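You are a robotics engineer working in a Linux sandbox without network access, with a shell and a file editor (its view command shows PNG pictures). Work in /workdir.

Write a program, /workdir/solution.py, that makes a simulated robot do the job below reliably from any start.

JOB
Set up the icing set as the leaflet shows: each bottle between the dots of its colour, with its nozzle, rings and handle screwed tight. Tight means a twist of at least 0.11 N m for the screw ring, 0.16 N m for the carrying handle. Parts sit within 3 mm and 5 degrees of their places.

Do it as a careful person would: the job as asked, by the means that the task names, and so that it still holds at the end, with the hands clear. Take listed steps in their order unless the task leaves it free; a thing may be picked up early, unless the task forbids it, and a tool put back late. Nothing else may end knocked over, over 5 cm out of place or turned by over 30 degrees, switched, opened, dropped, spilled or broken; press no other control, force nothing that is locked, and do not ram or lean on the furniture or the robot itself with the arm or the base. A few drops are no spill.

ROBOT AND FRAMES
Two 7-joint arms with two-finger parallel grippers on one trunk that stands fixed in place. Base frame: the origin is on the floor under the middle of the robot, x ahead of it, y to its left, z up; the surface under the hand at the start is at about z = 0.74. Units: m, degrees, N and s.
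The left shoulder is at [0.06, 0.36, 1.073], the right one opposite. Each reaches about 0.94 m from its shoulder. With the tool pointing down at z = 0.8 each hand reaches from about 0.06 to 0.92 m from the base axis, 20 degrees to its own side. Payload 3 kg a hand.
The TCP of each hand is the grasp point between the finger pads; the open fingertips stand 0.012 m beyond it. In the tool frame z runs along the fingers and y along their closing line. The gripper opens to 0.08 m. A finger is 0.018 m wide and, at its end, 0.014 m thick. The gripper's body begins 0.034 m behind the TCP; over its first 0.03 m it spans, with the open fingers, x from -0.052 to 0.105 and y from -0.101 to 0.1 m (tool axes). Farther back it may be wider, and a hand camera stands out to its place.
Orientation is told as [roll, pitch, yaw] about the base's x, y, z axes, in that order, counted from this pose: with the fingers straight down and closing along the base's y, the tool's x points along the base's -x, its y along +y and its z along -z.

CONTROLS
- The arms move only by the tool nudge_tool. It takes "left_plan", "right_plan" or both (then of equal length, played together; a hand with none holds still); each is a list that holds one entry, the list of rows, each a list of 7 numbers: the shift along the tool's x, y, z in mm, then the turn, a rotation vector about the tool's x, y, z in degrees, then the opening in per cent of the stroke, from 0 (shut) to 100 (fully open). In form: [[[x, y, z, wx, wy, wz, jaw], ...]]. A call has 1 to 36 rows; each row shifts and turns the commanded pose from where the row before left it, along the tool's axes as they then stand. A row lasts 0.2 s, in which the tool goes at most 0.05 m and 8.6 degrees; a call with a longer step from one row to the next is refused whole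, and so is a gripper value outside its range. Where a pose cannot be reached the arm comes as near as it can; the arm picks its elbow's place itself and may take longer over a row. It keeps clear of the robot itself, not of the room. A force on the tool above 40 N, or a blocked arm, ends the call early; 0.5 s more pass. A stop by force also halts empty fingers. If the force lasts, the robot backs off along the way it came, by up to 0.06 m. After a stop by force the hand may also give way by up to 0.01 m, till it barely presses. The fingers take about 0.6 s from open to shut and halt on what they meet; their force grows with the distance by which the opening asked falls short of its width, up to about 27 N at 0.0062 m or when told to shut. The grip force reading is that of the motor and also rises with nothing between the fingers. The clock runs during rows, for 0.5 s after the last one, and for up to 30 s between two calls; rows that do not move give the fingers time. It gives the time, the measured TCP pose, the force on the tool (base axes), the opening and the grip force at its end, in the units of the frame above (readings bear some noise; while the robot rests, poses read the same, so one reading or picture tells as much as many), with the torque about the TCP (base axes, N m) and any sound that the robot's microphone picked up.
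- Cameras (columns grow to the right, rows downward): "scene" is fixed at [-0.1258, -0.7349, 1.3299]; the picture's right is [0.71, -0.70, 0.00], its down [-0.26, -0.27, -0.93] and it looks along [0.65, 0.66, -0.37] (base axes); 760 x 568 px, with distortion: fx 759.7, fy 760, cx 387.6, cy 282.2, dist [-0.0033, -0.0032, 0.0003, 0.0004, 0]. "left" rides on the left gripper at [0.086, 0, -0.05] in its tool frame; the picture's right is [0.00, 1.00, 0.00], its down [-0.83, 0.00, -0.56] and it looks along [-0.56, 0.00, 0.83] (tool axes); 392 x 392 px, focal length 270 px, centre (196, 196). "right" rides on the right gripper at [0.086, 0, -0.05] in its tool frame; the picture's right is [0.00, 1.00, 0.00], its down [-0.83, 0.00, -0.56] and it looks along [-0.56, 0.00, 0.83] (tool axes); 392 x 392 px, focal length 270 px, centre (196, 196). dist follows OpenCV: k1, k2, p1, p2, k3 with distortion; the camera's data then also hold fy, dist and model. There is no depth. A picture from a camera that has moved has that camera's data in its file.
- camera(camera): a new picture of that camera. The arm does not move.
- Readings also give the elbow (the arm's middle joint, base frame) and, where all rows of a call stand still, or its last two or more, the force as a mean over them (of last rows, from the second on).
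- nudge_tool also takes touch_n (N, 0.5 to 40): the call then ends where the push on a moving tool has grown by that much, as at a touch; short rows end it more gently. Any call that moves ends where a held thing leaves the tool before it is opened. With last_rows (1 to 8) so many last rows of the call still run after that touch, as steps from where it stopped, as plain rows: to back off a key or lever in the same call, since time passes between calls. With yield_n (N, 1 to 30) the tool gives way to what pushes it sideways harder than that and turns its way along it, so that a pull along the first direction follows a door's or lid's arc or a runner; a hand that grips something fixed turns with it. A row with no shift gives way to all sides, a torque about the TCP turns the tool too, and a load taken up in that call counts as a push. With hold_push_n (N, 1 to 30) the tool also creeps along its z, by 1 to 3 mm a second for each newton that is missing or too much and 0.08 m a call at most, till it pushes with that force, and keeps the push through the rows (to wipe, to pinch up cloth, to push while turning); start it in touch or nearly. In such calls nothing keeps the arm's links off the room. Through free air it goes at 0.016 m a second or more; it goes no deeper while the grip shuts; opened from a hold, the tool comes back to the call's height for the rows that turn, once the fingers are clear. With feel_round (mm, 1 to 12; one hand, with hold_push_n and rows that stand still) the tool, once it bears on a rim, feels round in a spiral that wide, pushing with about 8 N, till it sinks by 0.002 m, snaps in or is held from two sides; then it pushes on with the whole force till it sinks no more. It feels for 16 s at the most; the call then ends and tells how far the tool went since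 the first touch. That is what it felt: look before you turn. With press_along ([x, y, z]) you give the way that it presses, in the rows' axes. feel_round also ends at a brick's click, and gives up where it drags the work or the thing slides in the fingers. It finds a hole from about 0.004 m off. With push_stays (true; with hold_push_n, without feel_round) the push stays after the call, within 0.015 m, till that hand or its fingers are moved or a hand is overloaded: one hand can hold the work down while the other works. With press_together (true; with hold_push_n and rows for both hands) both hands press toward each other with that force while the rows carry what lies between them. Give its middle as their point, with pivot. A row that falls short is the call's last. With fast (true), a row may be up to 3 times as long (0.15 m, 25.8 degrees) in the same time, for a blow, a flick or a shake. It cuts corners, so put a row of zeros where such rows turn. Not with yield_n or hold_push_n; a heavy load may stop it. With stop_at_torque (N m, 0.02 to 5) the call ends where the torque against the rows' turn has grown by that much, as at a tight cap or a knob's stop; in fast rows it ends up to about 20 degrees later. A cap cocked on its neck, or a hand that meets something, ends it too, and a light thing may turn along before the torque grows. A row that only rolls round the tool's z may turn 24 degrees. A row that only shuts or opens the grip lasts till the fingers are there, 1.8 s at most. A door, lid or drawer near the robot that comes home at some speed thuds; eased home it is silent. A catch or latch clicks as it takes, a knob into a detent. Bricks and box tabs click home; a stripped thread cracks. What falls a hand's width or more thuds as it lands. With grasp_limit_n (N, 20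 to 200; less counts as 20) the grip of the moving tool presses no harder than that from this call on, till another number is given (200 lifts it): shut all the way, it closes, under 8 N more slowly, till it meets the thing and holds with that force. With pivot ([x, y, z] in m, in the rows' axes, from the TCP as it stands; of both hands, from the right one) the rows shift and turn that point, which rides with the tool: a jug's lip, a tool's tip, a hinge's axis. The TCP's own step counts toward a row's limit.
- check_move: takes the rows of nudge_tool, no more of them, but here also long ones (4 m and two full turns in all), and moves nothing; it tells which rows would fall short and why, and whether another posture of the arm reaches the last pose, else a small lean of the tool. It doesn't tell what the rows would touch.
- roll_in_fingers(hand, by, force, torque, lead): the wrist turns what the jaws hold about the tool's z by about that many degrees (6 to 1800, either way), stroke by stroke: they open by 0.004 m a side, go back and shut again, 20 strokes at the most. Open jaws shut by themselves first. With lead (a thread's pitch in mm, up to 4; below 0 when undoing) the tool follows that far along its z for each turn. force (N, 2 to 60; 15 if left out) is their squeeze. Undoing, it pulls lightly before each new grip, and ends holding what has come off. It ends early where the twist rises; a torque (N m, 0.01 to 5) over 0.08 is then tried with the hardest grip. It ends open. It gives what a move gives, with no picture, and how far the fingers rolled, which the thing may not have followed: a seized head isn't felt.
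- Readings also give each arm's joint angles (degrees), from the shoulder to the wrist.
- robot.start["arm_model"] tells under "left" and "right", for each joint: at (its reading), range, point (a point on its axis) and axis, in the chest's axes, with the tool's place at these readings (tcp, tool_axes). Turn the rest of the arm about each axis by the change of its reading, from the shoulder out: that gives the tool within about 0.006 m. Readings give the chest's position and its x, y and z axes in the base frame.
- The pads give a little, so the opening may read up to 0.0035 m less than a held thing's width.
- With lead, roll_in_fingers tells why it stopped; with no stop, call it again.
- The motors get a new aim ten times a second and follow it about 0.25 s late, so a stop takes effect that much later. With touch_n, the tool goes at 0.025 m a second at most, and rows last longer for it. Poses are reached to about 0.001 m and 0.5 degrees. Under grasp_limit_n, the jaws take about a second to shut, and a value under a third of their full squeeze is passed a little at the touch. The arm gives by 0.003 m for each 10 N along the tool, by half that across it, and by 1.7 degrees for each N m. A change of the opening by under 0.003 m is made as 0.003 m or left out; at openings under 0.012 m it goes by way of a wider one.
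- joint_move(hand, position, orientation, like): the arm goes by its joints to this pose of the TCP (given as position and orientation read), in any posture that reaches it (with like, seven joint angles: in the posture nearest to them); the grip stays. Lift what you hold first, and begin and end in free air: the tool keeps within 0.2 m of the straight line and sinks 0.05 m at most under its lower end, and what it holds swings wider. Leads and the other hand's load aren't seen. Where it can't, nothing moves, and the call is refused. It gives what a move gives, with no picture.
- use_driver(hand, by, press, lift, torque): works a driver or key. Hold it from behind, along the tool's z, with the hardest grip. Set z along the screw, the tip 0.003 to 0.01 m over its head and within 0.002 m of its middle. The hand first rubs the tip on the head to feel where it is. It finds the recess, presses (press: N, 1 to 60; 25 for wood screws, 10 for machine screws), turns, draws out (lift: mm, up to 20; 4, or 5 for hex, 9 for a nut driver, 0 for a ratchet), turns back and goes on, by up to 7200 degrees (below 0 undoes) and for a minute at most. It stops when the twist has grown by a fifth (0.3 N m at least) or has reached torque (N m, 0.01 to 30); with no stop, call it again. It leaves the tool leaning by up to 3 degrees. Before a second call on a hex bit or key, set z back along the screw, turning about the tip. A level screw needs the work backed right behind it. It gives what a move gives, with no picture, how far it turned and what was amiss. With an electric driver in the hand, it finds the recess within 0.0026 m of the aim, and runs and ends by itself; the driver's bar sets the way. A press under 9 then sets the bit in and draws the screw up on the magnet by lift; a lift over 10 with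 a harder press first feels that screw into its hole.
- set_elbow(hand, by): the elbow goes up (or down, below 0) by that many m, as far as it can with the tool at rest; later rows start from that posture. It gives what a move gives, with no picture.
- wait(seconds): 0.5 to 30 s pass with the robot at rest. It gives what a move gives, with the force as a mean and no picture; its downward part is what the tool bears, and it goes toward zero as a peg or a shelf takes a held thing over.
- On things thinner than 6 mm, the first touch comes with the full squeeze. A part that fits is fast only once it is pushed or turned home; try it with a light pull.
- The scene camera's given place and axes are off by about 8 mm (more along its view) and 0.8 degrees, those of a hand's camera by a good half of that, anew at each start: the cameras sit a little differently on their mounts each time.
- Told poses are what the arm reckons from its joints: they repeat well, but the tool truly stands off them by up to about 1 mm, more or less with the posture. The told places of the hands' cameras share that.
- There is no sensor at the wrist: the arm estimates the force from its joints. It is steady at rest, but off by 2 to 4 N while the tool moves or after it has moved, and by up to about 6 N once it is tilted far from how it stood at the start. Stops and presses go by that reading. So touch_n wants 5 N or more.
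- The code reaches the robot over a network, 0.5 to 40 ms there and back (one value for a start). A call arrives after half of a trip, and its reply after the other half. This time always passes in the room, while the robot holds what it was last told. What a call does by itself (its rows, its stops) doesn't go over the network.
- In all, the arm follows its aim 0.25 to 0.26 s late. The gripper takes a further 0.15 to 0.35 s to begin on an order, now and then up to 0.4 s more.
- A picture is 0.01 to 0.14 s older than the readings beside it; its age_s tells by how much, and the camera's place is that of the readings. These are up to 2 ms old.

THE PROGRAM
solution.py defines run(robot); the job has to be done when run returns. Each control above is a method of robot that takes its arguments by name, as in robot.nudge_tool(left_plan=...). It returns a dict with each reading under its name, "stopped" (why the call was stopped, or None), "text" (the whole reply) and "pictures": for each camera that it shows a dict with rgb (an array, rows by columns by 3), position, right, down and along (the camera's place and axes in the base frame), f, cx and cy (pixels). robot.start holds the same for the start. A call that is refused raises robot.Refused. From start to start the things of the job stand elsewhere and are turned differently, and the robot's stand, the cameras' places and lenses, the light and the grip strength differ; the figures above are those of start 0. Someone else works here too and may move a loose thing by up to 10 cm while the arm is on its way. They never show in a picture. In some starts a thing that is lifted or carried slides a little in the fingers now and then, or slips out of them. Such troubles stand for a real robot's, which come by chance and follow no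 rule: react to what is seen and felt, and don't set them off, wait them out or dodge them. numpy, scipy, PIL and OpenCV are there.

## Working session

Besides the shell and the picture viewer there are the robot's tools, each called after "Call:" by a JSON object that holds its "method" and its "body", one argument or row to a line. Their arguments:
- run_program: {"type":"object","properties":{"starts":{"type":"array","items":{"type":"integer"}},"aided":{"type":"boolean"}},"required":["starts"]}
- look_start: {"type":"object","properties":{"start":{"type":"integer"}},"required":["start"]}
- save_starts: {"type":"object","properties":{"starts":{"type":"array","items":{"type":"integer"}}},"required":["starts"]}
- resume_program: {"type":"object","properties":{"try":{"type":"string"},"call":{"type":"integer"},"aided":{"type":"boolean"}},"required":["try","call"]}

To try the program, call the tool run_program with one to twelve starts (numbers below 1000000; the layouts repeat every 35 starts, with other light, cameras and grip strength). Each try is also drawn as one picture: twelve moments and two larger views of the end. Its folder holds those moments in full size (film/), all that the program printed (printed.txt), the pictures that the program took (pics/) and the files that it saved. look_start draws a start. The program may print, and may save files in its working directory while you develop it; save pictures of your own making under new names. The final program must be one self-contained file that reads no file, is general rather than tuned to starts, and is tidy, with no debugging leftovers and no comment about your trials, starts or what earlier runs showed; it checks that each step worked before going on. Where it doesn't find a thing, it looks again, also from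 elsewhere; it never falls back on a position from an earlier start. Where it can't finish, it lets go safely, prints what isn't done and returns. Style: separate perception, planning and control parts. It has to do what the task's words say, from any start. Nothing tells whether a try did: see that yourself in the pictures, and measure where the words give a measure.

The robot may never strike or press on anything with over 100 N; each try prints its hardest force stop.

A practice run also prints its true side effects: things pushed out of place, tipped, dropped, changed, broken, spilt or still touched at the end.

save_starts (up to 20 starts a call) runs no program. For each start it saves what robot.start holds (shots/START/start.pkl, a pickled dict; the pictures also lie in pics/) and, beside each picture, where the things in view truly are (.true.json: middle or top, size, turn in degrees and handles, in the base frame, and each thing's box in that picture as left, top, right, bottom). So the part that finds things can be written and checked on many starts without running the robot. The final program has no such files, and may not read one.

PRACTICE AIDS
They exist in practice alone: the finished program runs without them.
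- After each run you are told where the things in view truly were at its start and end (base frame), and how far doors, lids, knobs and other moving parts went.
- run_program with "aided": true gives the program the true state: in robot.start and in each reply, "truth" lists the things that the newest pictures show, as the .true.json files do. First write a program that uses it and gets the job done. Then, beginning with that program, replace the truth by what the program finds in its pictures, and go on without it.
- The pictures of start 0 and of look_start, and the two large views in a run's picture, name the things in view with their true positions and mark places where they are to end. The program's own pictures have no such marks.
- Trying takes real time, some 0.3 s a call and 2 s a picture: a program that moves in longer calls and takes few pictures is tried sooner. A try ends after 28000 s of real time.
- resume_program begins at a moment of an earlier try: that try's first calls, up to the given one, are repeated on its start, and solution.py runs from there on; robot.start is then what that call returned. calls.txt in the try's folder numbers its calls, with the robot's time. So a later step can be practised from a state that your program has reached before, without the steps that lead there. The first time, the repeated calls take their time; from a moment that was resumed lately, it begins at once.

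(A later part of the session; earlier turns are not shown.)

```bash
cd /workdir; sed -n 261,470p src/p5_find.py
```

```text
        blockers = self.solids(part)
        views = best_views(part.shape, pose, views, blockers)
        if not views:
            return Fit(pose, 0.0, 0.0)
        reach = np.clip(0.003 / min(view.pixel_size(pose.p) for view in views), 3, 7)
        above = 0.0125 if part.kind.name == "nozzle" and pose.p[2] > TABLE + 0.08 else -1.0
        fit_from = partial(fit_outline, part.shape, views=views, reach=reach, blockers=blockers, above=above)
        if abs(pose.axis[2]) > 0.995:
            fit = fit_from(pose, spread=vec(0.003, 0.003, height_slack, 0.3, 0.3, 5))
        else:
            axes, roll = turn(UP, bearing(pose.axis)), 0.1 if abs(pose.axis[2]) < 0.1 else 4
            fit = fit_from(pose, spread=vec(0.003, 0.003, 0.004, roll, 4, 5), axes=axes)
            lowest = min(fit.pose @ part.shape.points, key=lambda point: point[2])
            if lowest[2] < TABLE - 0.001:
                rise = (TABLE - lowest[2]) * UP
                fit = fit_from(fit.pose.shifted(rise), spread=vec(0.003, 0.003, 0.0004, roll, 1, 5), axes=axes,
                               pivot=lowest + rise)
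        fit.support *= ramp(fit.seen, 0.1, 0.35)
        return fit

    def measure(self, part, pose, views, height_slack=0.0007):
        """Fits a part that may stand a few millimetres off a pose."""
        seeing = best_views(part.shape, pose, views, self.solids(part))
        starts = [pose, slide_outline(part.shape, pose, seeing, 0.005)[1]] if seeing else [pose]
        return max((self.refit(part, start, views, height_slack) for start in starts), key=lambda fit: fit.support)

    def strange_edges(self, part, view):
        """A cue to parts without a telling colour: how thick the edges lie that no known thing accounts for."""
        unknown = view.free.copy()
        holes = [hole @ circle(0.009, 0) for along in RACK_HOLES for hole in self.on_rack(along, RACK_HEIGHT)]
        bodies = holes + [peg @ PEG.points for peg in self.on_rack(RACK_PEG, RACK_HEIGHT)]
        for shape, pose in self.solids(part):
            if shape is RACK or shape is CADDY:
                bodies += [point[None] for point in pose @ shape.outline(pose, view, 1.0)[0]]
                bodies += [pose @ body for body in shape.bodies[1:]]
            else:
                bodies += [pose @ body for body in shape.bodies]
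        for body in bodies:
            uv = view.project(body)
            polygon = np.round(uv[hull(uv)]).astype(np.int32)
            cv2.fillConvexPoly(unknown, polygon, 0)
            cv2.polylines(unknown, [np.vstack([polygon, polygon])], True, 0, 5)
        edges, share = (cv2.GaussianBlur(np.float32(image), (0, 0), 3) for image in (view.edges * unknown, unknown))
        return np.float32(np.where((share > 0.25) & (view.free > 0), ramp(edges / (share + 0.2), 0.08, 0.35), np.nan))

    def cue_sets(self, part, views, fallen):
        """The cues to a part in some views: its colour, and for a fallen pale one strange edges as well."""
        sets = [[np.where(view.free, view.shows(part.colour), np.float32(np.nan)) for view in views]]
        if fallen and part.colour in ("silver", "white"):
            sets.insert(0, [self.strange_edges(part, view) for view in views])
        return sets

    def is_possible(self, part, pose, views, near):
        """Whether a part at a pose would be on the table, near where it is sought, and in sight."""
        point, blockers = pose @ part.kind.middle, self.solids(part)
        return (self.on_table(point, -0.05 * (point[2] > TABLE + 0.025) * (near is not None))
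                and (near is None or np.linalg.norm((point - near)[:2]) < 0.2)
                and any(view.in_sight(pose @ part.kind.patch, blockers).mean() > 0.4 for view in views))

    def clashes(self, part, pose):
        """Whether a part at a pose would pass through another thing, other than by standing in a socket."""
        skin = pose @ part.shape.skin[::3]
        return (all(np.linalg.norm(socket.p - pose.p) > 1.7 * part.kind.size for socket in self.sockets(part))
                and any(shape.encloses(other.inverse() @ skin).mean() > 0.1 for shape, other in self.solids(part)
                        if np.linalg.norm(other @ shape.middle - skin[0]) < shape.radius + 2 * part.shape.radius))

    def is_borne(self, part, pose):
        """Whether a part at a pose touches the table or another thing."""
        things = np.vstack([other @ shape.skin for shape, other in self.solids(part)])
        return ((pose @ part.shape.points)[:, 2].min() < TABLE + 0.005
                or block_distance(part.shape.boxes, pose.inverse() @ things) < 0.006)

    def cue_share(self, part, pose, views, cues):
        patch, blockers = pose @ part.kind.patch, self.solids(part)
        values = np.concatenate([sample(cue, view.project(patch))[view.in_sight(patch, blockers)]
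                                 for view, cue in zip(views, cues)])
        return np.nansum(values) / max(np.isfinite(values).sum(), 1)

    def slid(self, part, trials, views, reach):
        """The best few poses when each trial, a list of poses at one place, is slid to suit the pictures."""
        slid = []
        for poses in trials:
            seeing = best_views(part.shape, poses[0], views, self.solids(part))
            if seeing:
                slid.append(max((slide_outline(part.shape, pose, seeing, reach) for pose in poses), key=lambda s: s[0]))
        return [pose for _, pose in sorted(slid, key=lambda s: -s[0])[:6]]

    def rested(self, part, views, cues, near, floor, rest):
        """Poses in which a part may rest in one way on one floor, at the places that some cues point to."""
        (tilt, height, directions), trials = rest, []
        for spot in level_spots(views, cues, TABLE + floor + height, part.kind.size)[:40]:
            poses = [part.kind.resting(spot, tilt, direction) for direction in directions]
            if (len(trials) < max(4, 12 // len(poses)) and self.is_possible(part, poses[0], views, near)
                    and (part is self.rack or any(self.floor_under(spot + d) == floor for d in circle(0.012, 0, 6)))):
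                trials.append(poses)
        return self.slid(part, trials, views, min(0.6 * part.kind.size + 0.002, 0.02))

    def tumbled(self, part, views, cues, near):
        """Yields the poses of any attitude that a part may have, at the places that some cues point to best.

        A ring may also hang on a nozzle's tip.
        """
        hinted = (spot for spot in space_spots(views, cues, near, part.kind.size)
                  if self.is_possible(part, Pose(spot - part.kind.middle), views, near))
        tips = [nozzle.pose @ (0.032 * UP) for nozzle in self.nozzles.values() if nozzle.seated and part in self.rings]
        for spot in itertools.chain(itertools.islice(hinted, 2), tips):
            seeing = best_views(part.shape, Pose(spot - part.kind.middle), views, self.solids(part))
            if np.linalg.norm((spot - near)[:2]) < 0.2:
                yield tumble(part.kind, spot, seeing or views)

    def candidates(self, part, views, near=None):
        """Fits of a part in some views, best first. Odd ways of resting are tried only if the usual ones fail."""
        def consider(poses, bonus=0.0):
            for fit in (self.refit(part, pose, views) for pose in poses):
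                share = max(self.cue_share(part, fit.pose, views, cues) for cues in cue_sets)
                witnesses = len(best_views(part.shape, fit.pose, views, self.solids(part)))
                fit.support = (fit.support + bonus) * ramp(share, 0.03, 0.3) * (0.75 if fallen and witnesses < 2 else 1)
                if self.is_possible(part, fit.pose, views, near) and not (
                        fallen and (self.clashes(part, fit.pose) or not self.is_borne(part, fit.pose))):
                    fits.append(fit)

        def best():
            return max([fit.support for fit in fits], default=0)

        fits, fallen = [], near is not None and len(views) > 1 and part is not self.rack
        cue_sets, enough = self.cue_sets(part, views, fallen), self.BEYOND_DOUBT if fallen else self.CERTAIN
        known = [[pose] for pose in self.sockets(part) + [part.pose] if pose and self.is_possible(part, pose, views, near)]
        consider(self.slid(part, known, views, 0.004), 0.0 if fallen else 0.05)
        floors = (0.0,) if part is self.rack else (0.0, RACK_HEIGHT, CADDY_HEIGHT)
        for floor, cues in itertools.product(floors, cue_sets):
            for rest in part.kind.rests if best() < enough else ():
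                consider(self.rested(part, views, cues, near, floor, rest))
                if part.kind.name != "ring" and best() > enough:
                    break
        for poses in self.tumbled(part, views, cue_sets[0], near) if fallen and best() < self.CERTAIN else ():
            consider(poses, -0.04)
            if best() > self.CERTAIN:
                break
        return sorted(fits, key=lambda fit: -fit.support)

    def find(self, part, views, near=None, least=FOUND):
        """Searches some views for a part and notes its pose if it is there."""
        fits = self.candidates(part, views, near) if views else []
        if fits and fits[0].support > least:
            part.pose = fits[0].pose
            return True
        return False

    def confirm(self, part, views):
        """Measures a part anew where it is believed to be; False if it isn't seen there."""
        fit = self.measure(part, part.pose, views)
        if fit.support > self.SEEN:
            part.pose = fit.pose
        return fit.support > self.SEEN

    def confirm_caddy(self, views):
        """Measures the caddy anew where it is believed to be; False if it isn't seen there."""
        fit = max((fit_outline(CADDY, start, views, vec(0.002, 0.002, 0.0007, 0.05, 0.05, 0.5), 5.0,
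                               blockers=self.solids(CADDY))
                   for start in (self.caddy, slide_outline(CADDY, self.caddy, views, 0.005)[1])),
                  key=lambda fit: fit.support)
        if fit.support > self.SEEN and fit.seen > 0.15:
            self.move_caddy(fit.pose)
            return True
        return False

    def move_caddy(self, pose):
        """Notes a new placement of the caddy, which takes along all that is seated on it."""
        for part in self.parts:
            if part.seated:
                part.pose = pose @ self.caddy.inverse() @ part.pose
        self.caddy = pose

    def update(self, views, without=None):
        """Brings up to date the loose things that some views show well. Returns whether any of them has moved."""
        moved = False
        for part in [self.rack] + self.parts:
            if part is without or part.pose is None or part.seated:
                continue
            blockers = self.solids(part)
            if any(view.pixel_size(part.middle) < 0.0016 and share_in_sight(part.shape, part.pose, view) > 0.95
                   and view.in_sight(part.pose @ part.kind.patch, blockers).mean() > 0.8 for view in views):
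                if self.measure(part, part.pose, views).support < self.SEEN:
                    moved, part.close_views = True, []
                    if not self.find(part, views, part.middle, 0.65) and len(views) > 1 and part is not self.rack:
                        part.lose()
        return moved

    def sightings(self, part, views, near):
        """Fits of a lost part in some views, made anew if the views show that its neighbours have moved."""
        fits = self.candidates(part, views, near)
        part.pose = fits[0].pose if fits and fits[0].support > self.FOUND else None
        moved, part.pose = self.update(views, part), None
        return self.candidates(part, views, near) if moved else fits

    def read(self, views):
        """Finds the rack and every loose part, or at least a hint of where it may be."""
        for part in [self.rack] + self.parts:
            for fit in self.candidates(part, views)[:1]:
                part.pose = fit.pose if fit.support > self.HINTED else None
                if fit.support < self.FOUND and part is not self.rack:
                    part.lose()
```

```bash
cd /workdir; cat src/p6_plan.py
```

```text
# ----------------------------------------------------------------------------------------------------------------
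# Planning
# ----------------------------------------------------------------------------------------------------------------

def shoulder(side):
    return vec(0.06, 0.36 * SIDES[side], 1.073)


def parking_pose(side):
    return Pose(vec(0.34, 0.47 * SIDES[side], 1.08), TOOL_DOWN)


def posture(side, tool):
    """For an arm with its elbow up: distance from shoulder to wrist, and the angles of the last three joints.

    A tool that lies nearly in the arm's own plane may bend backward, past the line of the forearm.
    """
    base, z = shoulder(side), tool.axis
    flange = tool.p - 0.2068 * z
    hinge = unit(np.cross(UP, flange - base))
    for _ in range(3):
        line = flange - 0.088 * unit(np.cross(z, hinge)) - base
        stretch = np.linalg.norm(line)
        dip = np.arccos(np.clip((stretch ** 2 + 0.3928 ** 2 - 0.3266 ** 2) / (2 * stretch * 0.3928), -1, 1)) + 0.211
        across = unit(np.cross(UP, line))
        forearm = (np.cos(dip) * line + np.sin(dip) * np.cross(across, line)) / stretch
        hinge = np.cross(forearm, z)
        bend, twist = np.degrees([np.arctan2(hinge @ across, forearm @ z), np.arcsin(across @ z)])
        if -90 < bend < 15 and abs(twist) < 10:
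            hinge = across
        else:
            hinge, bend = unit(hinge), angle_between(forearm, z)
            twist = np.degrees(np.arctan2(np.cross(across, hinge) @ forearm, across @ hinge))
    roll = np.degrees(np.arctan2(hinge @ tool.R[:, 0], hinge @ tool.R[:, 1]))
    middle = 45 * SIDES[side]
    return stretch, twist, bend, middle + wrap(roll - middle)


def strain(side, tool):
    """How awkward a tool pose is for an arm; infinite where it is out of reach."""
    stretch, twist, bend, roll = posture(side, tool)
    twist, off_middle = abs(twist), abs(roll - 45 * SIDES[side])
    if not (0.2 < stretch < 0.712 and twist < 125 and (-22 if twist < 10 else 15) < bend < 155 and off_middle < 157):
        return np.inf
    return (2 * ramp(stretch, 0.685, 0.712) ** 2 + ramp(stretch, 0.33, 0.2) + ramp(off_middle, 110, 157)
            + 0.3 * off_middle / 160 + ramp(twist, 60, 125) + ramp(bend, 120, 155)
            + ramp(bend, 35, 15) * (0.3 + ramp(twist, 2, 12)) + ramp(bend, 0, -22)
            + 2 * ramp(tool.backed(0.2).p[0], 0.25, 0.15) * ramp(SIDES[side] * tool.backed(0.2).p[1], 0.1, -0.1))


def gripper_blocks(opening):
    """The gripper as boxes (low corner, high corner) in the tool frame: fingertips, fingers, then the body."""
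    fingers = [((-0.009, 0, -0.007), (0.009, 0.0145, 0.011)), ((-0.011, 0.008, -0.020), (0.011, 0.028, -0.007)),
               ((-0.014, 0.016, -0.034), (0.014, 0.042, -0.020))]
    blocks = [np.sort((np.array(f) + vec(0, opening / 2, 0)) * vec(1, side, 1), 0) for f in fingers for side in (-1, 1)]
    body = [((-0.023, -0.101, -0.06), (0.023, 0.101, -0.034)), ((-0.034, -0.101, -0.11), (0.034, 0.101, -0.06)),
            ((-0.053, -0.02, -0.11), (0.09, 0.02, -0.041)), ((0.09, -0.018, -0.08), (0.107, 0.018, -0.05)),
            ((-0.06, -0.06, -0.27), (0.06, 0.06, -0.11))]
    return np.array(blocks + body)


def gripper_points(opening, step):
    return Shape([box(*block.T) for block in gripper_blocks(opening)], None, step=step).skin


class Obstacles:
    """All that one hand has to keep clear of, as points, with the table as a plane.

    A wall stands along the table's left edge. The other hand is taken to be parked unless its pose is given.
    """

    HAND = gripper_points(0.05, 0.014)

    def __init__(self, scene, side, without=None, other_hand=None):
        clouds = [(other_hand or parking_pose(OTHER[side])) @ self.HAND]
        clouds += [pose @ shape.skin for shape, pose in scene.solids(without)]
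        clouds += [pose @ PEG.skin for pose in scene.on_rack(RACK_PEG, RACK_HEIGHT)]
        if scene.table is not None:
            clouds.append(box(np.arange(0, 1.0, 0.03), (scene.table[:, 1].max(),), np.arange(TABLE, 1.3, 0.03)))
        self.points = np.vstack(clouds)

    def nearby(self, pose, blocks, reach=0.035):
        """The points round some boxes, in the boxes' frame."""
        local = (self.points - pose.p) @ pose.R
        return local[((local > blocks[:, 0].min(0) - reach) & (local < blocks[:, 1].max(0) + reach)).all(1)]

    def clearance(self, tool, opening, load=None, retreat=0.0):
        """The gap between the nearest obstacle and the gripper, swept back by retreat, or its load (part, grip).

        What lies wholly below the fingertips, as the surface under a part does, doesn't count against them.
        """
        blocks = gripper_blocks(opening)
        blocks[:, 0, 2] -= retreat
        lowest = (blocks * tool.R[2]).min(1).sum(1)
        over_table = tool.p[2] + lowest - TABLE
        gap = min(over_table[2:].min() - 0.003, 1.0 if over_table[:2].min() > 0.0015 else 0.0)
        if gap > 0:
            local = self.nearby(tool, blocks)
            level = local[local @ tool.R[2] > lowest[:2].min() - 0.0012] if retreat else local
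            gap = min(gap, block_distance(blocks[2:], local), block_distance(blocks[:2], level) + 0.002)
        if load is not None:
            shape, pose = load[0].shape, tool @ load[1]
            gap = min(gap, block_distance(shape.boxes, self.nearby(pose, shape.boxes)),
                      (pose @ shape.points)[:, 2].min() - TABLE)
        return gap


class Grasp:
    """A way to hold a part: how high on its axis, at what angle to it, the jaws' widths, and how far short of it.

    spin turns the closing line from a bottle's faces to its corners.
    """

    def __init__(self, height, angle, width, opening, short=0.0, spin=0):
        self.height, self.angle, self.width, self.opening, self.short = height, angle, width, opening, short
        self.spin, self.key = spin, (height, angle, opening, short)

    def risk(self, part):
        return (self.opening - self.width < 0.01) + 1.5 * ramp(self.short, 0.003, 0.009) + part.misses[self.key]

    def tool(self, pose, around):
        """The tool's pose for a part at pose, turned about the part's axis by around."""
        held = Pose(self.height * UP, turn(UP, around + self.spin) @ turn((0, 1, 0), self.angle) @ TOOL_DOWN)
        return pose @ held.backed(self.short)


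def both_ways(*angles):
    return sorted({way * angle for angle in angles for way in (-1, 1)}, key=abs)


def grasps_for(part, pose):
    """The grasps that suit a part as it rests; for an upright part the first one is straight from above."""
    kind, upright = part.kind.name, is_upright(pose)
    if kind == "bottle":
        sections = [(0.0439, 0)] + [(0.056, 45)] * int(min(abs(pose.R[2, :2])) > 0.4)
        return ([Grasp(0.071, a, 0.0439, 0.057) for a in both_ways(0, 8, 16, 28, 40)]
                + [Grasp(h, a, width, width + 0.011, short, spin) for width, spin in sections for short in (0, 0.012)
                   for h in (0.066, 0.045, 0.022) for a in both_ways(55, 68, 80, 90, 105, 125) if not upright])
    if kind == "nozzle":
        return ([Grasp(0.0235 + abs(a) * 0.00008, a, 0.0164, w) for w in (0.034, 0.025)
                 for a in both_ways(0, 7, 14, 21, 28)] if pose.axis[2] > 0.5 else
                [Grasp(0.003, a, 0.0225, 0.037, 0.004) for a in both_ways(106, 113, 121, 129, 136, 150, 165, 180)]
                + [Grasp(0.0192 + 0.0002 * abs(abs(a) - 90), a, 0.0164, 0.028, short) for short in (0.0055, 0.009)
                   for a in both_ways(55, 70, 82, 94, 106, 120, 135)])
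    if kind == "handle":
        return ([Grasp(0.131, a, 0.0307, 0.05) for a in both_ways(0, 10, 20, 30, 45)]
                + [Grasp(h, a, width, width + 0.016, short) for short in (0.002, 0.006, 0.009)
                   for h, width in ((0.097, 0.009), (0.08, 0.009), (0.127, 0.0307), (0.06, 0.009))
                   for a in both_ways(63, 72, 81, 90, 99, 108) if not upright])
    if abs(pose.axis[2]) < 0.5:
        return [Grasp(0.007, a, 0.0332, 0.047, 0.002) for a in both_ways(50, 60, 70, 90, 110, 120, 130)]
    leans = both_ways(0, 8, 16, 24)
    return ([Grasp(0.015 + abs(a) * 0.0001, a, 0.0332, w) for w in (0.047, 0.040) for a in leans] if pose.axis[2] > 0 else
            [Grasp(0.0005 - abs(a) * 0.0001, 180 + a, 0.0332, w) for w in (0.047, 0.040) for a in leans])


def laid(shape, point, tilt, direction, spin=0):
    """The pose in which a tilted shape touches a level surface, with its middle over a point of it."""
    R = turn(UP, direction) @ turn((0, 1, 0), tilt) @ turn(UP, spin)
    pose = Pose(point - R @ shape.middle, R)
    return pose.shifted((point[2] - (pose @ shape.points)[:, 2].min()) * UP)


class Move:
    """A planned transfer: the hand, its grasp, the tool's poses for taking and placing, and the part's goal.

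    Where the goal lies in the air, onward is the other hand's move from there.
    """

    def __init__(self, cost, side, grasp, take, place, goal, onward=None):
        self.cost, self.side, self.grasp, self.take, self.place, self.goal = cost, side, grasp, take, place, goal
        self.onward = onward


class Stroke:
    """A planned stroke of the shut fingertips: hand, manner, the tool's first and last pose, and the part's goal."""

    def __init__(self, cost, side, manner, first, last, goal):
        self.cost, self.side, self.manner, self.first, self.last, self.goal = cost, side, manner, first, last, goal


class Planner:
    HOVER, STROKE_COST = 0.10, 12.0
    HANDY = vec(0.48, 0.02, TABLE)

    def __init__(self, scene):
        self.scene = scene

    def stance(self, side, part, pose, grasp, obstacles, budget=np.inf, most_lean=180):
        """The best way (cost, tool pose) within a budget in which a hand can hold a part at a pose and get away."""
        options = []
        for around in range(0, 360, 90 if part.kind.name == "bottle" else 10):
            tool = grasp.tool(pose, around)
            lean = angle_between(tool.axis, -UP)
            if lean <= most_lean and 0.03 * min(lean, 30) < budget:
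                options.append((strain(side, tool) + 0.03 * min(lean, 30), tool))
        best = (budget, None)
        for cost, tool in sorted(options, key=lambda o: o[0]):
            if cost >= best[0] - 0.02:
                break
            cost += max(strain(side, tool.backed(self.HOVER)) - strain(side, tool), 0)
            gap = obstacles.clearance(tool, grasp.opening, retreat=self.HOVER) if cost < best[0] else 0
            if gap > 0.002:
                best = min(best, (cost + 3 * ramp(gap, 0.014, 0.002) ** 2, tool), key=lambda b: b[0])
        return best

    def plan(self, part, goals, straight=False, start=None):
        """The best transfer of a part to one of some goals (cost, pose); straight keeps the tool on its axis."""
        start = start or part.pose
        best = Move(self.STROKE_COST, None, None, None, None, None)
        for side in sorted(SIDES, key=lambda s: np.linalg.norm(start.p - shoulder(s))):
            obstacles = Obstacles(self.scene, side, part)
            for grasp in grasps_for(part, start):
                if straight and grasp.angle:
                    continue
                taking, take = self.stance(side, part, start, grasp, obstacles, best.cost - grasp.risk(part), 45)
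                for extra, goal in goals if take else ():
                    spent = grasp.risk(part) + taking + extra
                    placing, place = self.stance(side, part, goal, grasp, obstacles, best.cost - spent)
                    if place:
                        best = Move(spent + placing, side, grasp, take, place, goal)
        return best if best.side else None

    def free_spots(self, part, count=3):
        """Bare places on the table that both hands reach well, as (cost, point), best first."""
        things = np.vstack([pose @ shape.skin[::3] for shape, pose in self.scene.solids(part)])
        spots = []
        for point in box(np.arange(0.40, 0.66, 0.02), np.arange(-0.16, 0.3, 0.02), (TABLE,)):
            room = np.linalg.norm((things - point)[:, :2], axis=1).min()
            if room > 0.04 and self.scene.on_table(point, 0.04):
                spots.append((2 * ramp(room, 0.13, 0.04) + 3 * np.linalg.norm(point - self.HANDY), point))
        chosen = []
        for cost, point in sorted(spots, key=lambda s: s[0]):
            if len(chosen) < count and all(np.linalg.norm(point - other) > 0.06 for _, other in chosen):
                chosen.append((cost, point))
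        return chosen

    def landing(self, side, part, grasp):
        """The best way (cost, tool pose, goal) in which a hand can stand a part up on a bare place, or None."""
        obstacles = Obstacles(self.scene, side, part)
        options = [(extra, *self.stance(side, part, Pose(point), grasp, obstacles), Pose(point))
                   for extra, point in self.free_spots(part)]
        return min(((extra + cost, tool, goal) for extra, cost, tool, goal in options if tool),
                   key=lambda o: o[0], default=None)

    def meeting(self, side, part, holds):
        """A pose in the air for a part that both hands hold; holds gives their tools' poses in the part's frame."""
        sides, options = (side, OTHER[side]), []
        for point in box((0.44, 0.52), (-0.1, 0.0, 0.1), (0.88, 0.93, 0.98, 1.04)):
            for direction, tilt, spin in box((70, 90, 110), (50, 70, 90), range(0, 360, 30)):
                pose = Pose(point, turn(UP, -SIDES[side] * direction) @ turn((0, 1, 0), tilt) @ turn(UP, spin))
                cost = 6 * (point[2] - 0.88)
                for hand, hold in zip(sides, holds):
                    cost += strain(hand, pose @ hold) if cost < 4 else np.inf
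                options.append((cost, pose))
        obstacles = [Obstacles(self.scene, hand, part) for hand in sides]
        for cost, pose in sorted(options, key=lambda o: o[0]):
            if cost < 4 and all(strain(hand, (pose @ hold).backed(self.HOVER)) < 3
                                and room.clearance(pose @ hold, 0.05, retreat=self.HOVER) > 0.025
                                for hand, hold, room in zip(sides, holds, obstacles)):
                return pose
        return None

    def plan_handover(self, part, start):
        """A transfer in which one hand holds a fallen part out, and the other takes it by its top and stands it up."""
        origin = Pose(0 * UP)
        top = grasps_for(part, origin)[0]
        top.opening = top.width + 0.011
        approach = gripper_blocks(top.opening) - np.array([self.HOVER * UP, 0 * UP])
        options = []
        for side in SIDES:
            obstacles = Obstacles(self.scene, side, part)
            for grasp in grasps_for(part, start):
                cost, take = self.stance(side, part, start, grasp, obstacles, 8.0, 45)
                for around in (90, 270) if take else ():
                    holds = grasp.tool(origin, 0), top.tool(origin, around)
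                    giver = holds[1].inverse() @ holds[0] @ gripper_points(grasp.width, 0.005)
< truncated lines 280-287 >
...ng[1:])
                return Move(cost, side, grasp, take, pose @ holds[0], pose, onward)
        return None

    def plan_righting(self, part, start):
        """A transfer that stands a part up on a bare place; a ring on its edge is tipped onto either face."""
        kind, spots = part.kind.name, self.free_spots(part)
        if kind == "ring" and abs(start.axis[2]) < 0.5:
            goals = [(tilt / 70, laid(part.shape, spots[0][1], tilt, direction))
                     for tilt in (35, 48, 132, 145) for direction in range(0, 360, 45)]
        elif kind in ("ring", "nozzle") and start.axis[2] < 0.5:
            return self.plan_handover(part, start)
        else:
            goals = [(cost, Pose(point)) for cost, point in spots]
        return self.plan(part, goals, start=start)

    def plan_relay(self, part):
        """A transfer to a bare place: standing the part up there if it can, else laying it down handily."""
        move = self.plan_righting(part, part.pose)
        if move and move.cost < 4 or part.pose.axis[2] > 0.5:
            return move
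        tilt = min((rest[0] for rest in part.kind.rests), key=lambda t: abs(t - angle_between(part.pose.axis, UP)))
        options = [(move.cost if move else np.inf, move)]
        spins = {grasp.spin for grasp in grasps_for(part, part.pose)}
        for (_, point), direction, spin in itertools.product(self.free_spots(part, 2), (90, 270, 180, 0), spins):
            goal = laid(part.shape, point, tilt, direction, spin)
            is_near = np.linalg.norm((part.middle - point)[:2]) < 0.04
            if is_near and angle_between(part.pose.axis, goal.axis) < 40:
                continue
            first = self.plan(part, [(0, goal.shifted(0.004 * UP))])
            second = first and self.plan_righting(part, goal)
            if second:
                options.append((max(first.cost, second.cost) + 0.1 * second.cost + (3 if is_near else 1), first))
                if second.cost < 2.5:
                    break
        return min(options, key=lambda o: o[0])[1]

    def plan_clearing(self, part, cost):
        """A loose neighbour that is worth moving aside, as a part could then be taken at well under some cost."""
        def cost_without(things):
            poses = [thing.pose for thing in things]
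            for thing in things:
                thing.pose = None
            move = self.plan_relay(part) or self.plan_stroke(part)
            for thing, pose in zip(things, poses):
                thing.pose = pose
            return move.cost if move else np.inf

        def distance(other):
            return np.linalg.norm((other.pose @ other.shape.points - part.middle)[:, :2], axis=1).min()

        near = [other for other in self.scene.others(part)
                if not other.seated and distance(other) < 0.05 + other.shape.height and self.plan_relay(other)]
        if not near or cost_without(near) + 1.5 >= cost:
            return None
        return min(near, key=lambda other: (cost_without([other]), distance(other) - other.shape.height))

    def ways_out(self, part):
        """The level strokes that run a part into nothing, as (way then left to open ground, direction, length)."""
        things = np.vstack([pose @ shape.skin for shape, pose in self.scene.solids(part)])
        things = things[things[:, 2] > (part.pose @ part.shape.points)[:, 2].min() + 0.004]
        grid = table_grid(TABLE, 0.01, x=(0.26, 1.0))[..., :2]
        room, headroom = (KDTree(points[:, :2]).query(grid)[0] for points in (things, things[things[:, 2] > TABLE + 0.06]))
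        inside = depth_inside(self.scene.table, grid.reshape(-1, 2)).reshape(room.shape)
        reach = np.min([np.linalg.norm(grid - shoulder(side)[:2], axis=2) for side in SIDES], 0)
        passable = (room > 0.012) & (headroom > 0.035) & (inside > 0.02)
        reached, way = passable & (room > 0.045) & (headroom > 0.125) & (reach < 0.7) & (inside > 0.04), 0 * room
        for _ in range(50):
            way += 0.01 * ~reached
            reached = ndimage.binary_dilation(reached, mask=passable)

        def gap(shift):
            return block_distance(part.shape.boxes, part.pose.shifted(shift).inverse() @ things)

        least, options = min(gap(0 * UP), 0.002) - 0.001, []
        for direction in (heading(angle) for angle in range(0, 360, 15)):
            for length in itertools.takewhile(lambda length: gap(length * direction) > least, np.arange(1, 16) * 0.01):
                end = (part.middle + length * direction)[:2]
                gain = np.linalg.norm(part.middle[:2] - self.HANDY[:2]) - np.linalg.norm(end - self.HANDY[:2])
                effort = 0.1 * (0.04 * (1 - abs(direction @ part.pose.axis)) + 0.4 * length - gain)
                if length > 0.025:
                    options.append((way.flat[np.linalg.norm(grid - end, axis=2).argmin()] + effort, direction, length))
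        return sorted(options, key=lambda o: o[0])

    def contacts(self, part, direction, length):
        """Where the fingertips may come down to move a part some way in a direction, as (cost, manner, point).

        They push from behind; they hook a round part by its far shoulder, as it would roll out from under a press;
        or they press on its top and draw it. On the rack, which would slide along, they only push.
        """
        skin = part.pose @ part.shape.skin
        floor = self.scene.floor_under(part.pose @ part.shape.middle)
        rolls, on_rack = part.kind.name != "bottle" and abs(part.pose.axis[2]) < 0.5, floor == RACK_HEIGHT
        sideways = np.cross(UP, direction)
        behind, aside = (part.middle - skin) @ direction, (part.middle - skin) @ sideways
        top = vec(*part.middle[:2], skin[np.hypot(behind, aside) < 0.012, 2].max())
        back = vec(*top[:2], TABLE + floor + 0.003) - (behind.max() + 0.008 + 0.006 * on_rack) * direction
        far_shoulder = top - 0.85 * behind[abs(aside) < 0.012].max() * direction - 0.012 * UP
        options = [] if on_rack else [(rolls * (0.05 + length), "draw", top)]
        for shift in both_ways(0, 0.006, 0.012):
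            options.append((0.01 + 2 * abs(shift), "push", back + shift * sideways))
            options += [(0.015 + 2 * abs(shift), "hook", far_shoulder + shift * sideways)] * int(rolls and not on_rack)
        return [(cost + 0.015 * part.misses[manner], manner, point) for cost, manner, point in options]

    def attitudes(self, point):
        """The hands and tool attitudes with which a point is well within reach, as (side, axes), handiest first."""
        options = []
        for side, lean, toward, yaw in itertools.product(SIDES, range(0, 49, 12), *[range(0, 360, 30)] * 2):
            tool = Pose(point, turn(heading(toward), lean) @ turn(UP, yaw) @ TOOL_DOWN)
            if lean or not toward:
                options.append((0.03 * lean + max(strain(side, tool), strain(side, tool.backed(self.HOVER))), side, tool.R))
        return [(side, R) for cost, side, R in sorted(options, key=lambda o: o[0]) if cost < 4.5]

    def plan_stroke(self, part):
        """A stroke of the shut fingertips that brings a part that can't be grasped into the open."""
        tips, attitudes = box((-0.009, 0.009), (-0.012, 0.012), (0.011,)), self.attitudes(part.middle + 0.02 * UP)
        with_part, without_part = ({side: Obstacles(self.scene, side, without) for side in SIDES}
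                                   for without in (None, part))

        def clear(side, tool, obstacles):
            return obstacles[side].clearance(tool, 0, retreat=self.HOVER) > 0.003 and strain(side, tool) < np.inf

        @cache
        def stances(manner, point, direction):
            options = []
            for side, R in attitudes:
                corners = tips @ R.T
                edge = np.average(corners, 0, np.exp(corners @ (vec(*direction) / 0.004 - UP / 0.002)))
                tool = Pose(point - vec(*edge[:2], corners[:, 2].min()), R)
                if len(options) < 20 and clear(side, tool, with_part if manner == "push" else without_part):
                    options.append((side, tool))
            return options

        strokes = [(way + cost, manner, point, direction, length) for way, direction, length in self.ways_out(part)
                   for cost, manner, point in self.contacts(part, direction, length)]
        for cost, manner, point, direction, length in sorted(strokes, key=lambda s: s[0]):
            travel = (length + 0.008 * (manner == "push")) * direction
            for side, tool in stances(manner, tuple(point), tuple(direction * (manner != "draw"))):
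                path = [tool.shifted(share * travel) for share in (1, 0.8, 0.6, 0.4, 0.2)]
                if all(clear(side, pose, without_part) for pose in path + [tool.shifted(0.02 * UP)]):
                    return Stroke(self.STROKE_COST + 30 * max(cost, 0), side, manner, tool, path[0],
                                  part.pose.shifted(length * direction))
        return None

    def close_viewpoints(self, side, part):
        """Two tool poses from which the hand's camera sees a part closely, unhidden and from different sides."""
        skin, centre, options = part.pose @ part.shape.skin[::7], part.pose @ part.shape.middle, []
        for swing, elevation in itertools.product(range(-100, 81, 30), (55, 72)):
            tool = self.viewpoint(side, centre, 0.17 + part.shape.radius, swing, elevation)
            if tool:
                eye = tool @ CAMERA_PLACE
                hidden = np.any([shape.hides(pose.inverse() @ eye, pose.inverse() @ skin)
                                 for shape, pose in self.scene.solids(part)], 0).mean()
                options.append((3 * hidden + 3 * np.linalg.norm(eye - centre) + abs(swing) / 500, eye - centre, tool))
        pairs = [(a[0] + b[0] + ramp(angle_between(a[1], b[1]), 50, 10), [a[2], b[2]])
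                 for a, b in itertools.combinations(options, 2)]
        return min(pairs, key=lambda pair: pair[0], default=(0, []))[1]

    def viewpoint(self, side, target, distance, swing=0, elevation=65):
        """A tool pose from which the hand's camera looks at a point, as near to the wish as is possible."""
        obstacles = Obstacles(self.scene, side)
        outward = bearing(target - shoulder(side))
        for easing in np.linspace(0, 1, 6):
            for farther in (0, 0.05, 0.1):
                direction = outward + SIDES[side] * swing * (1 - 0.5 * easing)
                steepness = elevation + (40 - elevation) * easing
                R = turn(UP, direction) @ turn((0, 1, 0), steepness + CAMERA_PITCH - 90) @ TOOL_DOWN
                along = R @ vec(-np.sin(np.radians(CAMERA_PITCH)), 0, np.cos(np.radians(CAMERA_PITCH)))
                tool = Pose(target - along * (distance + farther) - R @ CAMERA_PLACE, R)
                if strain(side, tool) < 2 and obstacles.clearance(tool, STROKE) > 0.028:
                    return tool
        return None

    def route(self, side, start, end, opening, load, other_hand):
        """A path of poses from start to end that clears everything, going as low as that allows."""
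        obstacles = Obstacles(self.scene, side, load and load[0], other_hand)
        at_start, at_end = (min(obstacles.clearance(pose, opening, load) - 0.003, 0.022) for pose in (start, end))
        low, top = sorted((start.p[2], end.p[2]))
        options = [[start, end]]
        for pull in (0, 0.12):
            for z in np.arange(top if pull else low + 0.02, max(top, 1.06) + 0.021, 0.02):
                lifted = [Pose(vec(*pose.p[:2], max(z, pose.p[2])), pose.R) for pose in (start, end)]
                via = [pose.shifted(vec(-pull, 0, 0)) for pose in lifted] if pull else []
                options.append([start, lifted[0], *via, lifted[1], end])
        best = (-np.inf, None)
        for corners in options:
            legs = [Leg(a, b, side) for a, b in zip(corners, corners[1:])]
            spare = np.inf
            for pose in (leg.at(t) for leg in legs for t in leg.samples()):
                wanted = min([0.022] + [gap + 0.5 * np.linalg.norm((pose.p - ref.p)[:2])
                                        for gap, ref in ((at_start, start), (at_end, end))])
                spare = min(spare, obstacles.clearance(pose, opening, load) - wanted,
                            max(0.714, posture(side, start)[0]) - posture(side, pose)[0])
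                if spare <= best[0]:
                    break
            if spare >= 0:
                return legs
            best = max(best, (spare, legs), key=lambda b: b[0])
        return best[1]


class Leg:
    """A straight stretch of a path.

    Given an arm's side, the tool turns the way round that its wrist allows, and on its way to another lean it bows
    toward the shoulder as far as it must to keep out of the forearm's line.
    """

    def __init__(self, start, end, side=None):
        self.start, self.end, self.bow = start, end, 0 * UP
        self.leans = [turn_between(-UP, pose.axis) for pose in (start, end)]
        self.yaws = [bearing(-(Rotation.from_rotvec(-lean).as_matrix() @ pose.R)[:, 0])
                     for lean, pose in zip(self.leans, (start, end))]
        outward = [bearing(pose.backed(0.2).p - shoulder(side)) - posture(side, pose)[3] if side else 0
                   for pose in (start, end)]
        expected = outward[1] - outward[0]
        self.yaws[1] = self.yaws[0] + expected + wrap(self.yaws[1] - self.yaws[0] - expected)
        if side and angle_between(start.axis, end.axis) > 40:
            across = unit(np.cross(UP, self.at(0.5).backed(0.2).p - shoulder(side)))
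            self.bow = min((np.radians(angle) * across for angle in (0, 12, 24, 36)), key=partial(self.toil, side))
        self.length = np.linalg.norm(end.p - start.p)
        self.angle = max(self.at(t).gap(self.at(t + 0.1))[1] for t in (0, 0.45, 0.9)) * 10

    def toil(self, side, bow):
        strains = [min(strain(side, self.at(t, bow)), 4) for t in np.linspace(0.1, 0.9, 9)]
        return np.mean(strains) + 0.3 * np.linalg.norm(bow)

    def at(self, t, bow=None):
        lean = (1 - t) * self.leans[0] + t * self.leans[1] + np.sin(np.pi * t) * (self.bow if bow is None else bow)
        return Pose((1 - t) * self.start.p + t * self.end.p,
                    Rotation.from_rotvec(lean).as_matrix() @ turn(UP, (1 - t) * self.yaws[0] + t * self.yaws[1]) @ TOOL_DOWN)

    def samples(self):
        return np.linspace(0, 1, int(max(self.length / 0.025, self.angle / 12)) + 2)[1:]

    def rows(self, step, turn_step):
        """Poses one row apart, easing in and out."""
        need = max(self.length / step, self.angle / turn_step)
        if need < 0.3:
            return [self.end] if self.length > 1e-5 or self.angle > 1e-3 else []
        count = np.arange(int(np.ceil(need + 1.4)))
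        pace = np.minimum((np.minimum(count, count[::-1]) + 0.5) / 1.3, 1)
        return [self.at(t) for t in np.cumsum(pace) / pace.sum()]
```

```bash
cd /workdir; sed -n 1,380p src/p7_ctrl.py
```

```text
# ----------------------------------------------------------------------------------------------------------------
# Control
# ----------------------------------------------------------------------------------------------------------------

class Setback(Exception):
    """A step went wrong in a way that another attempt may mend."""


class Arm:
    """One arm with its gripper and camera.

    aim follows the pose last commanded, from which rows are counted; load is (part, its pose in the tool frame)
    while a part is held; grasp is set while the fingers stand round a part; origin holds the poses of tool and
    part at the last taking.
    """

    def __init__(self, robot, side):
        self.robot, self.side = robot, side
        self.mount = np.zeros(6)
        self.load = self.grasp = self.origin = None
        self.note(robot.start)
        self.aim, self.jaw = self.pose, self.opening

    def note(self, reply):
        turned = Rotation.from_euler("xyz", reply[f"{self.side}_orientation"], degrees=True).as_matrix()
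        self.pose = Pose(reply[f"{self.side}_position"], turned @ TOOL_DOWN)
        self.opening, self.elbow = reply[f"{self.side}_opening"], vec(*reply[f"{self.side}_elbow"])
        self.wrist = -SIDES[self.side] * reply[f"{self.side}_joint angles"][6]
        if self.load:
            self.load[0].pose = self.pose @ self.load[1]
        return reply

    def nudge(self, rows, **options):
        jaw = float(np.clip(100 * self.jaw / STROKE, 0, 100))
        plan = [[float(x) for x in row] + [jaw] for row in rows]
        return self.note(self.robot.nudge_tool(**{f"{self.side}_plan": [plan]}, **options))["stopped"]

    def play(self, poses, **options):
        """Sends one row for each pose. Returns why the call was stopped, or None."""
        steps = [a.inverse() @ b for a, b in zip([self.aim] + poses, poses)]
        stopped = self.nudge([[*(1000 * s.p), *Rotation.from_matrix(s.R).as_rotvec(degrees=True)] for s in steps],
                             **options)
        self.aim = self.pose if stopped else poses[-1]
        return stopped

    def lags(self, times=1):
        distance, angle = self.aim.gap(self.pose)
        return distance > 0.004 * times or angle > 2 * times

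    def follow(self, poses):
        """Moves through poses, one per row, and makes up for a small shortfall."""
        for first in range(0, len(poses), 36):
            stopped = self.play(poses[first:first + 36])
            if self.lags():
                stopped = self.play([self.aim] * 2)
            if self.lags() and not self.lags(3):
                goal, self.aim = self.aim, self.pose
                stopped = self.play([goal] * 2)
            if stopped or self.lags():
                self.aim = self.pose
                raise Setback(stopped or f"the {self.side} arm fell short")
            self.aim = Leg(self.aim, self.pose).at(0.3)

    def run(self, legs):
        """Follows some legs, with pauses to raise the elbow, which swings out as the tool turns."""
        step, turn_step = (0.028, 6.5) if self.load else (0.04, 7.5)
        poses = [pose for leg in legs for pose in leg.rows(step, turn_step)]
        turned = np.cumsum([0] + [a.gap(b)[1] for a, b in zip(poses, poses[1:])])
        stretches = np.ceil(turned[-1] / 70)
        for index, stretch in itertools.groupby(zip(turned, poses), lambda row: int(row[0] * stretches / (turned[-1] + 1))):
            if index:
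                self.raise_elbow()
            self.follow([pose for _, pose in stretch])

    def straight(self, pose):
        self.run([Leg(self.aim, pose)])

    def feel(self, pose, force):
        """Goes slowly straight to a pose. Returns True if it met something on the way."""
        leg = Leg(self.aim, pose)
        poses = [leg.at(t) for t in np.linspace(0, 1, int(leg.length / 0.003) + 2)[1:]]
        for first in range(0, len(poses), 36):
            stopped = self.play(poses[first:first + 36], touch_n=force)
            if stopped and "as much as was asked" not in stopped:
                raise Setback(stopped)
            if stopped or self.lags():
                return True
        return False

    def unwind(self):
        """Turns the wrist away from the end of its range."""
        off_middle = self.wrist - 45 * SIDES[self.side]
        if abs(off_middle) > 125:
            self.straight(self.aim @ Pose(0 * UP, turn(UP, -np.sign(off_middle) * 50)))

    def raise_elbow(self):
        sideways = unit(np.cross(UP, self.pose.backed(0.2).p - shoulder(self.side)))
        if abs((self.elbow - shoulder(self.side)) @ sideways) > 0.09:
            self.note(self.robot.set_elbow(hand=self.side, by=0.15))

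    def is_flipped(self):
        return abs(wrap(self.wrist - posture(self.side, self.pose)[3])) > 80

    def unfold(self):
        """Brings an arm back into its usual posture: the elbow up, and the wrist not flipped over."""
        self.raise_elbow()
        if self.is_flipped():
            self.straight(self.aim.shifted(max(1.02 - self.aim.p[2], 0) * UP))
            self.straight(Pose(self.aim.p, aligning(self.aim.axis, -UP) @ self.aim.R))
        if self.is_flipped():
            with suppress(self.robot.Refused):
                self.note(self.robot.joint_move(hand=self.side, position=parking_pose(self.side).p.tolist(),
                                                orientation=[0, 0, 0], like=[0, -45, 0, 155, 0, 70, 0]))
            self.aim = self.pose

    def feel_round(self, width):
        """Presses down and searches in a spiral for the hole."""
        down = [float(x) for x in self.aim.R.T @ -UP]
        self.nudge([[0] * 6] * 4, hold_push_n=8, feel_round=width, press_along=down)
        self.aim = self.pose

    def set_jaw(self, opening):
        self.jaw = opening
        self.nudge([[0] * 6])

    def roll(self, angle, torque, lead):
        """Turns the held part about the tool's axis. Returns how far, and why it was stopped."""
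        reply = self.note(self.robot.roll_in_fingers(hand=self.side, by=angle, force=15, torque=torque, lead=lead))
        self.aim, self.jaw = self.pose, self.opening
        return abs(reply.get("fingers rolled", 0.0)), reply["stopped"] or ""

    def close_in(self, part, grasp, tool):
        """Brings the open fingers round a part; a shallow grasp goes on until the fingertips touch."""
        self.grasp, self.jaw = grasp, grasp.opening
        self.straight(tool.backed(0.04))
        self.feel(tool.backed(-0.7 * grasp.short), 12)
        if (tool.p - self.pose.p) @ tool.axis > 0.003:
            part.lose()
            raise Setback(f"the fingers met something on the way to the {part.name}")

    def grips(self):
        """Whether the fingers stand as far apart as the grasp needs."""
        return abs(self.opening - self.grasp.width) < 0.004

    def shut_on(self, part):
        self.set_jaw(0.0)
        if not self.grips():
            part.lose()
            raise Setback(f"the fingers did not close on the {part.name}")
        grip = self.pose.inverse() @ part.pose
        self.load = part, grip.shifted(vec(0, -(grip @ (self.grasp.height * UP))[1], 0))
        self.origin, part.close_views = (self.pose, part.pose), []

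    def check_hold(self):
        """Shuts the fingers again, and gives the part up unless they still hold it as they did."""
        self.set_jaw(0.0)
        if not self.grips():
            self.give_up()

    def give_up(self):
        """Lowers whatever is left in the fingers until it touches, and counts the part as lost."""
        if self.opening > 0.004:
            self.feel(self.aim.shifted((TABLE - self.aim.p[2]) * UP), 6)
        self.load[0].lose()
        self.load = None

    def release(self):
        self.load = None
        self.set_jaw(self.grasp.opening)

    def withdraw(self):
        """Opens the fingers and draws them back from what they stand round."""
        self.release()
        self.grasp = None
        self.straight(self.aim.backed(Planner.HOVER))

    def look(self):
        picture = self.robot.camera(camera=self.side)["pictures"][self.side]
        return View(picture, self.pose, self.opening, self.mount)


class Thread:
    """A screw thread: its pitch (mm), the turn from first touch to tight (degrees) and the torque to ask for."""

    def __init__(self, lead, travel, torque):
        self.lead, self.travel, self.torque = lead, travel, torque


class Job:
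    ATTEMPTS = 12
    THREADS = {"ring": Thread(3.0, 900, 0.24), "handle": Thread(1.25, 1400, 0.27)}

    def __init__(self, robot):
        self.robot = robot
        self.scene = Scene()
        self.planner = Planner(self.scene)
        self.arms = {side: Arm(robot, side) for side in SIDES}
        self.surveyed = self.caddy_in_doubt = False
        self.ring_on, self.turned, self.tight, self.put_off = {}, Counter(), set(), set()

    # Getting about

    def go(self, arm, pose):
        """Takes an arm to a pose, clear of the things and of the other hand."""
        other_hand = self.arms[OTHER[arm.side]].pose
        arm.unfold()
        arm.run(self.planner.route(arm.side, arm.aim, pose, max(arm.jaw, arm.opening), arm.load, other_hand))

    def park(self, arm):
        if arm.pose.gap(parking_pose(arm.side))[0] > 0.02:
            self.go(arm, parking_pose(arm.side))

    def travel(self, arm, pose):
        """Takes an arm to a pose, with the other arm parked out of its way."""
        self.park(self.arms[OTHER[arm.side]])
        self.go(arm, pose)

    def look_at(self, arm, target, distance, swing=0, elevation=65):
        """A list with one view of a point, or with none if the arm can't get a sight of it."""
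        pose = self.planner.viewpoint(arm.side, target, distance, swing, elevation)
        if pose is None:
            return []
        self.travel(arm, pose)
        return [arm.look()]

    def nearest_arm(self, point):
        return min(self.arms.values(), key=lambda arm: np.linalg.norm(point - shoulder(arm.side))
                   - 0.05 * (arm.pose.gap(parking_pose(arm.side))[0] > 0.02))

    # Finding things

    def sweep(self, arm, x=0.62):
        """Views of an arm's side of the table from high up."""
        arm.jaw = STROKE
        views = []
        for y in (0.44, 0.24, 0.04) if arm.side == "left" else (-0.28, -0.1):
            target = vec(x, y, TABLE)
            views += self.look_at(arm, target, 0.44, -SIDES[arm.side] * bearing(target - shoulder(arm.side)), 76)
        return views

    def calibrate_camera(self, arm, views):
        centre = self.scene.caddy @ (CADDY_HEIGHT * UP)
        for swings in ((40, -30, -100), (10, -60, 70)):
            for swing in swings:
                views += self.look_at(arm, centre, 0.26, swing, 62)
            result = calibrate(views, self.scene.caddy)
            if result:
                arm.mount, caddy = result
                for view in views:
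                    view.remount(arm.mount)
                return caddy
        raise Setback(f"the {arm.side} camera could not be calibrated")

    def survey(self):
        scene, left, right = self.scene, self.arms["left"], self.arms["right"]
        views = []
        for x in (0.62, 0.52, 0.7):
            views += self.sweep(left, x)
            scene.caddy, scene.leaflet = find_caddy(views), find_leaflet(views)
            if scene.caddy and scene.leaflet:
                break
        else:
            raise Setback("the caddy or the leaflet was not found")
        scene.caddy = self.calibrate_camera(left, views)
        more = self.sweep(right)
        self.calibrate_camera(right, more)
        views += more
        scene.table, scene.leaflet = find_table(views), find_leaflet(views) or scene.leaflet
        for swing in (30, -30) if scene.find(scene.rack, views, least=Scene.HINTED) else ():
            views += self.look_at(right, scene.rack.middle + 0.03 * UP, 0.38, swing, 62)
        scene.read(views)
        self.surveyed = True

    def look_round(self, point):
        """Yields ever more views of the surroundings of a point."""
        arm, views = self.nearest_arm(point), []
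        arm.jaw = STROKE
        for distance, stances in ((0.3, ((40, 62), (-45, 62))), (0.38, ((-100, 75), (75, 55)))):
            for swing, elevation in stances:
                views += self.look_at(arm, vec(*point[:2], TABLE + 0.02), distance, swing, elevation)
            if views:
                yield views

    def look_for(self, part):
        """Yields ever more views in which to seek a lost part: (views, the point it is near, the support to ask)."""
        near = part.last_seen
        for views in () if near is None else self.look_round(near):
            yield views, near, Scene.FOUND
        for x, least in ((0.62, Scene.SEEN), (0.48, Scene.HINTED), (0.76, Scene.HINTED)):
            views = [view for arm in self.arms.values() for view in self.sweep(arm, x)]
            if views:
                self.scene.table = find_table(views, self.scene.table)
                yield views, None, least

    def search(self, part):
        """Looks for a lost part, and inspects the likeliest sightings until one is borne out."""
        fits, inspected = [], []
        for views, near, least in self.look_for(part):
            fits = sorted(fits + self.scene.sightings(part, views, near), key=lambda fit: -fit.support)
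            fresh = (fit for fit in fits if fit.support > least
                     and all(np.linalg.norm(fit.pose @ part.kind.middle - point) > 0.02 for point in inspected))
            for fit in itertools.islice(fresh, 3):
                part.pose = fit.pose
                inspected.append(part.middle)
                if self.inspect(part):
                    return
        part.last_seen = None
        raise Setback(f"the {part.name} was not found")

    def search_caddy(self):
        """Finds the caddy again, and checks that what was put on it is still there."""
        scene = self.scene
        for views in self.look_round(scene.caddy.p):
            if not scene.confirm_caddy(views):
                scene.move_caddy(find_caddy(views) or scene.caddy)
            if scene.confirm_caddy(views):
                self.caddy_in_doubt = False
                for colour in (c for c in COLOURS if self.ring_on.get(c) not in self.tight):
                    for part in (part for part in (scene.bottles[colour], scene.nozzles[colour]) if part.seated):
                        fit = scene.measure(part, part.pose, views)
                        if fit.seen > 0.3 and fit.support < Scene.HINTED:
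                            part.lose()
                return
        raise Setback("the caddy was not found")

    def doubt_caddy(self, what):
        self.caddy_in_doubt = True
        raise Setback(f"the {what} was not where it had been")

    # Taking and placing

    def measure_grip(self, arm):
        """Looks at the part in the fingers and notes how it lies there. Returns the view."""
        part, grip = arm.load
        view = arm.look()
        if not arm.grips():
            raise Setback(f"the {part.name} left the fingers")
        fit = fit_held(part, grip, view)
        if fit.support > 0.3:
            part.pose, arm.load = fit.pose, (part, view.tool.inverse() @ fit.pose)
        return view

    def inspect(self, part):
        """Measures a part from two sides at close range. Returns False, and gives it up for lost, if it isn't there."""
        for _ in range(3):
            arm, views, point = self.nearest_arm(part.middle), [], part.middle
            arm.jaw = STROKE
            for tool in self.planner.close_viewpoints(arm.side, part):
                self.travel(arm, tool)
                views.append(arm.look())
            if not self.scene.find(part, views, point):
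                break
            if np.linalg.norm(part.middle - point) < 0.03:
                part.close_views = views
                return True
        part.lose()
        return False

    def locate(self, part):
        """Makes sure of a part's pose: inspects it if it has fallen over, and searches for it if it is lost."""
        if part.pose and not part.close_views and not is_upright(part.pose):
            self.inspect(part)
        if part.pose is None:
            self.search(part)

    def approach(self, part, move):
        """Brings open fingers round a part. Returns the arm, or None if the part lies otherwise than was planned for."""
        scene, arm = self.scene, self.arms[move.side]
        arm.jaw = max(move.grasp.opening, 0.05)
        self.travel(arm, move.take.backed(Planner.HOVER))
        view, before = arm.look(), part.pose
        scene.update([view], part)
        if not (scene.confirm(part, [view]) and (not part.close_views or scene.confirm(part, part.close_views + [view]))):
            part.close_views = []
            if not scene.find(part, [view], part.middle, Scene.CERTAIN):
                part.lose()
            return None
        take = (part.pose @ before.inverse() @ move.take if part.kind.name == "bottle" or not is_upright(before)
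```

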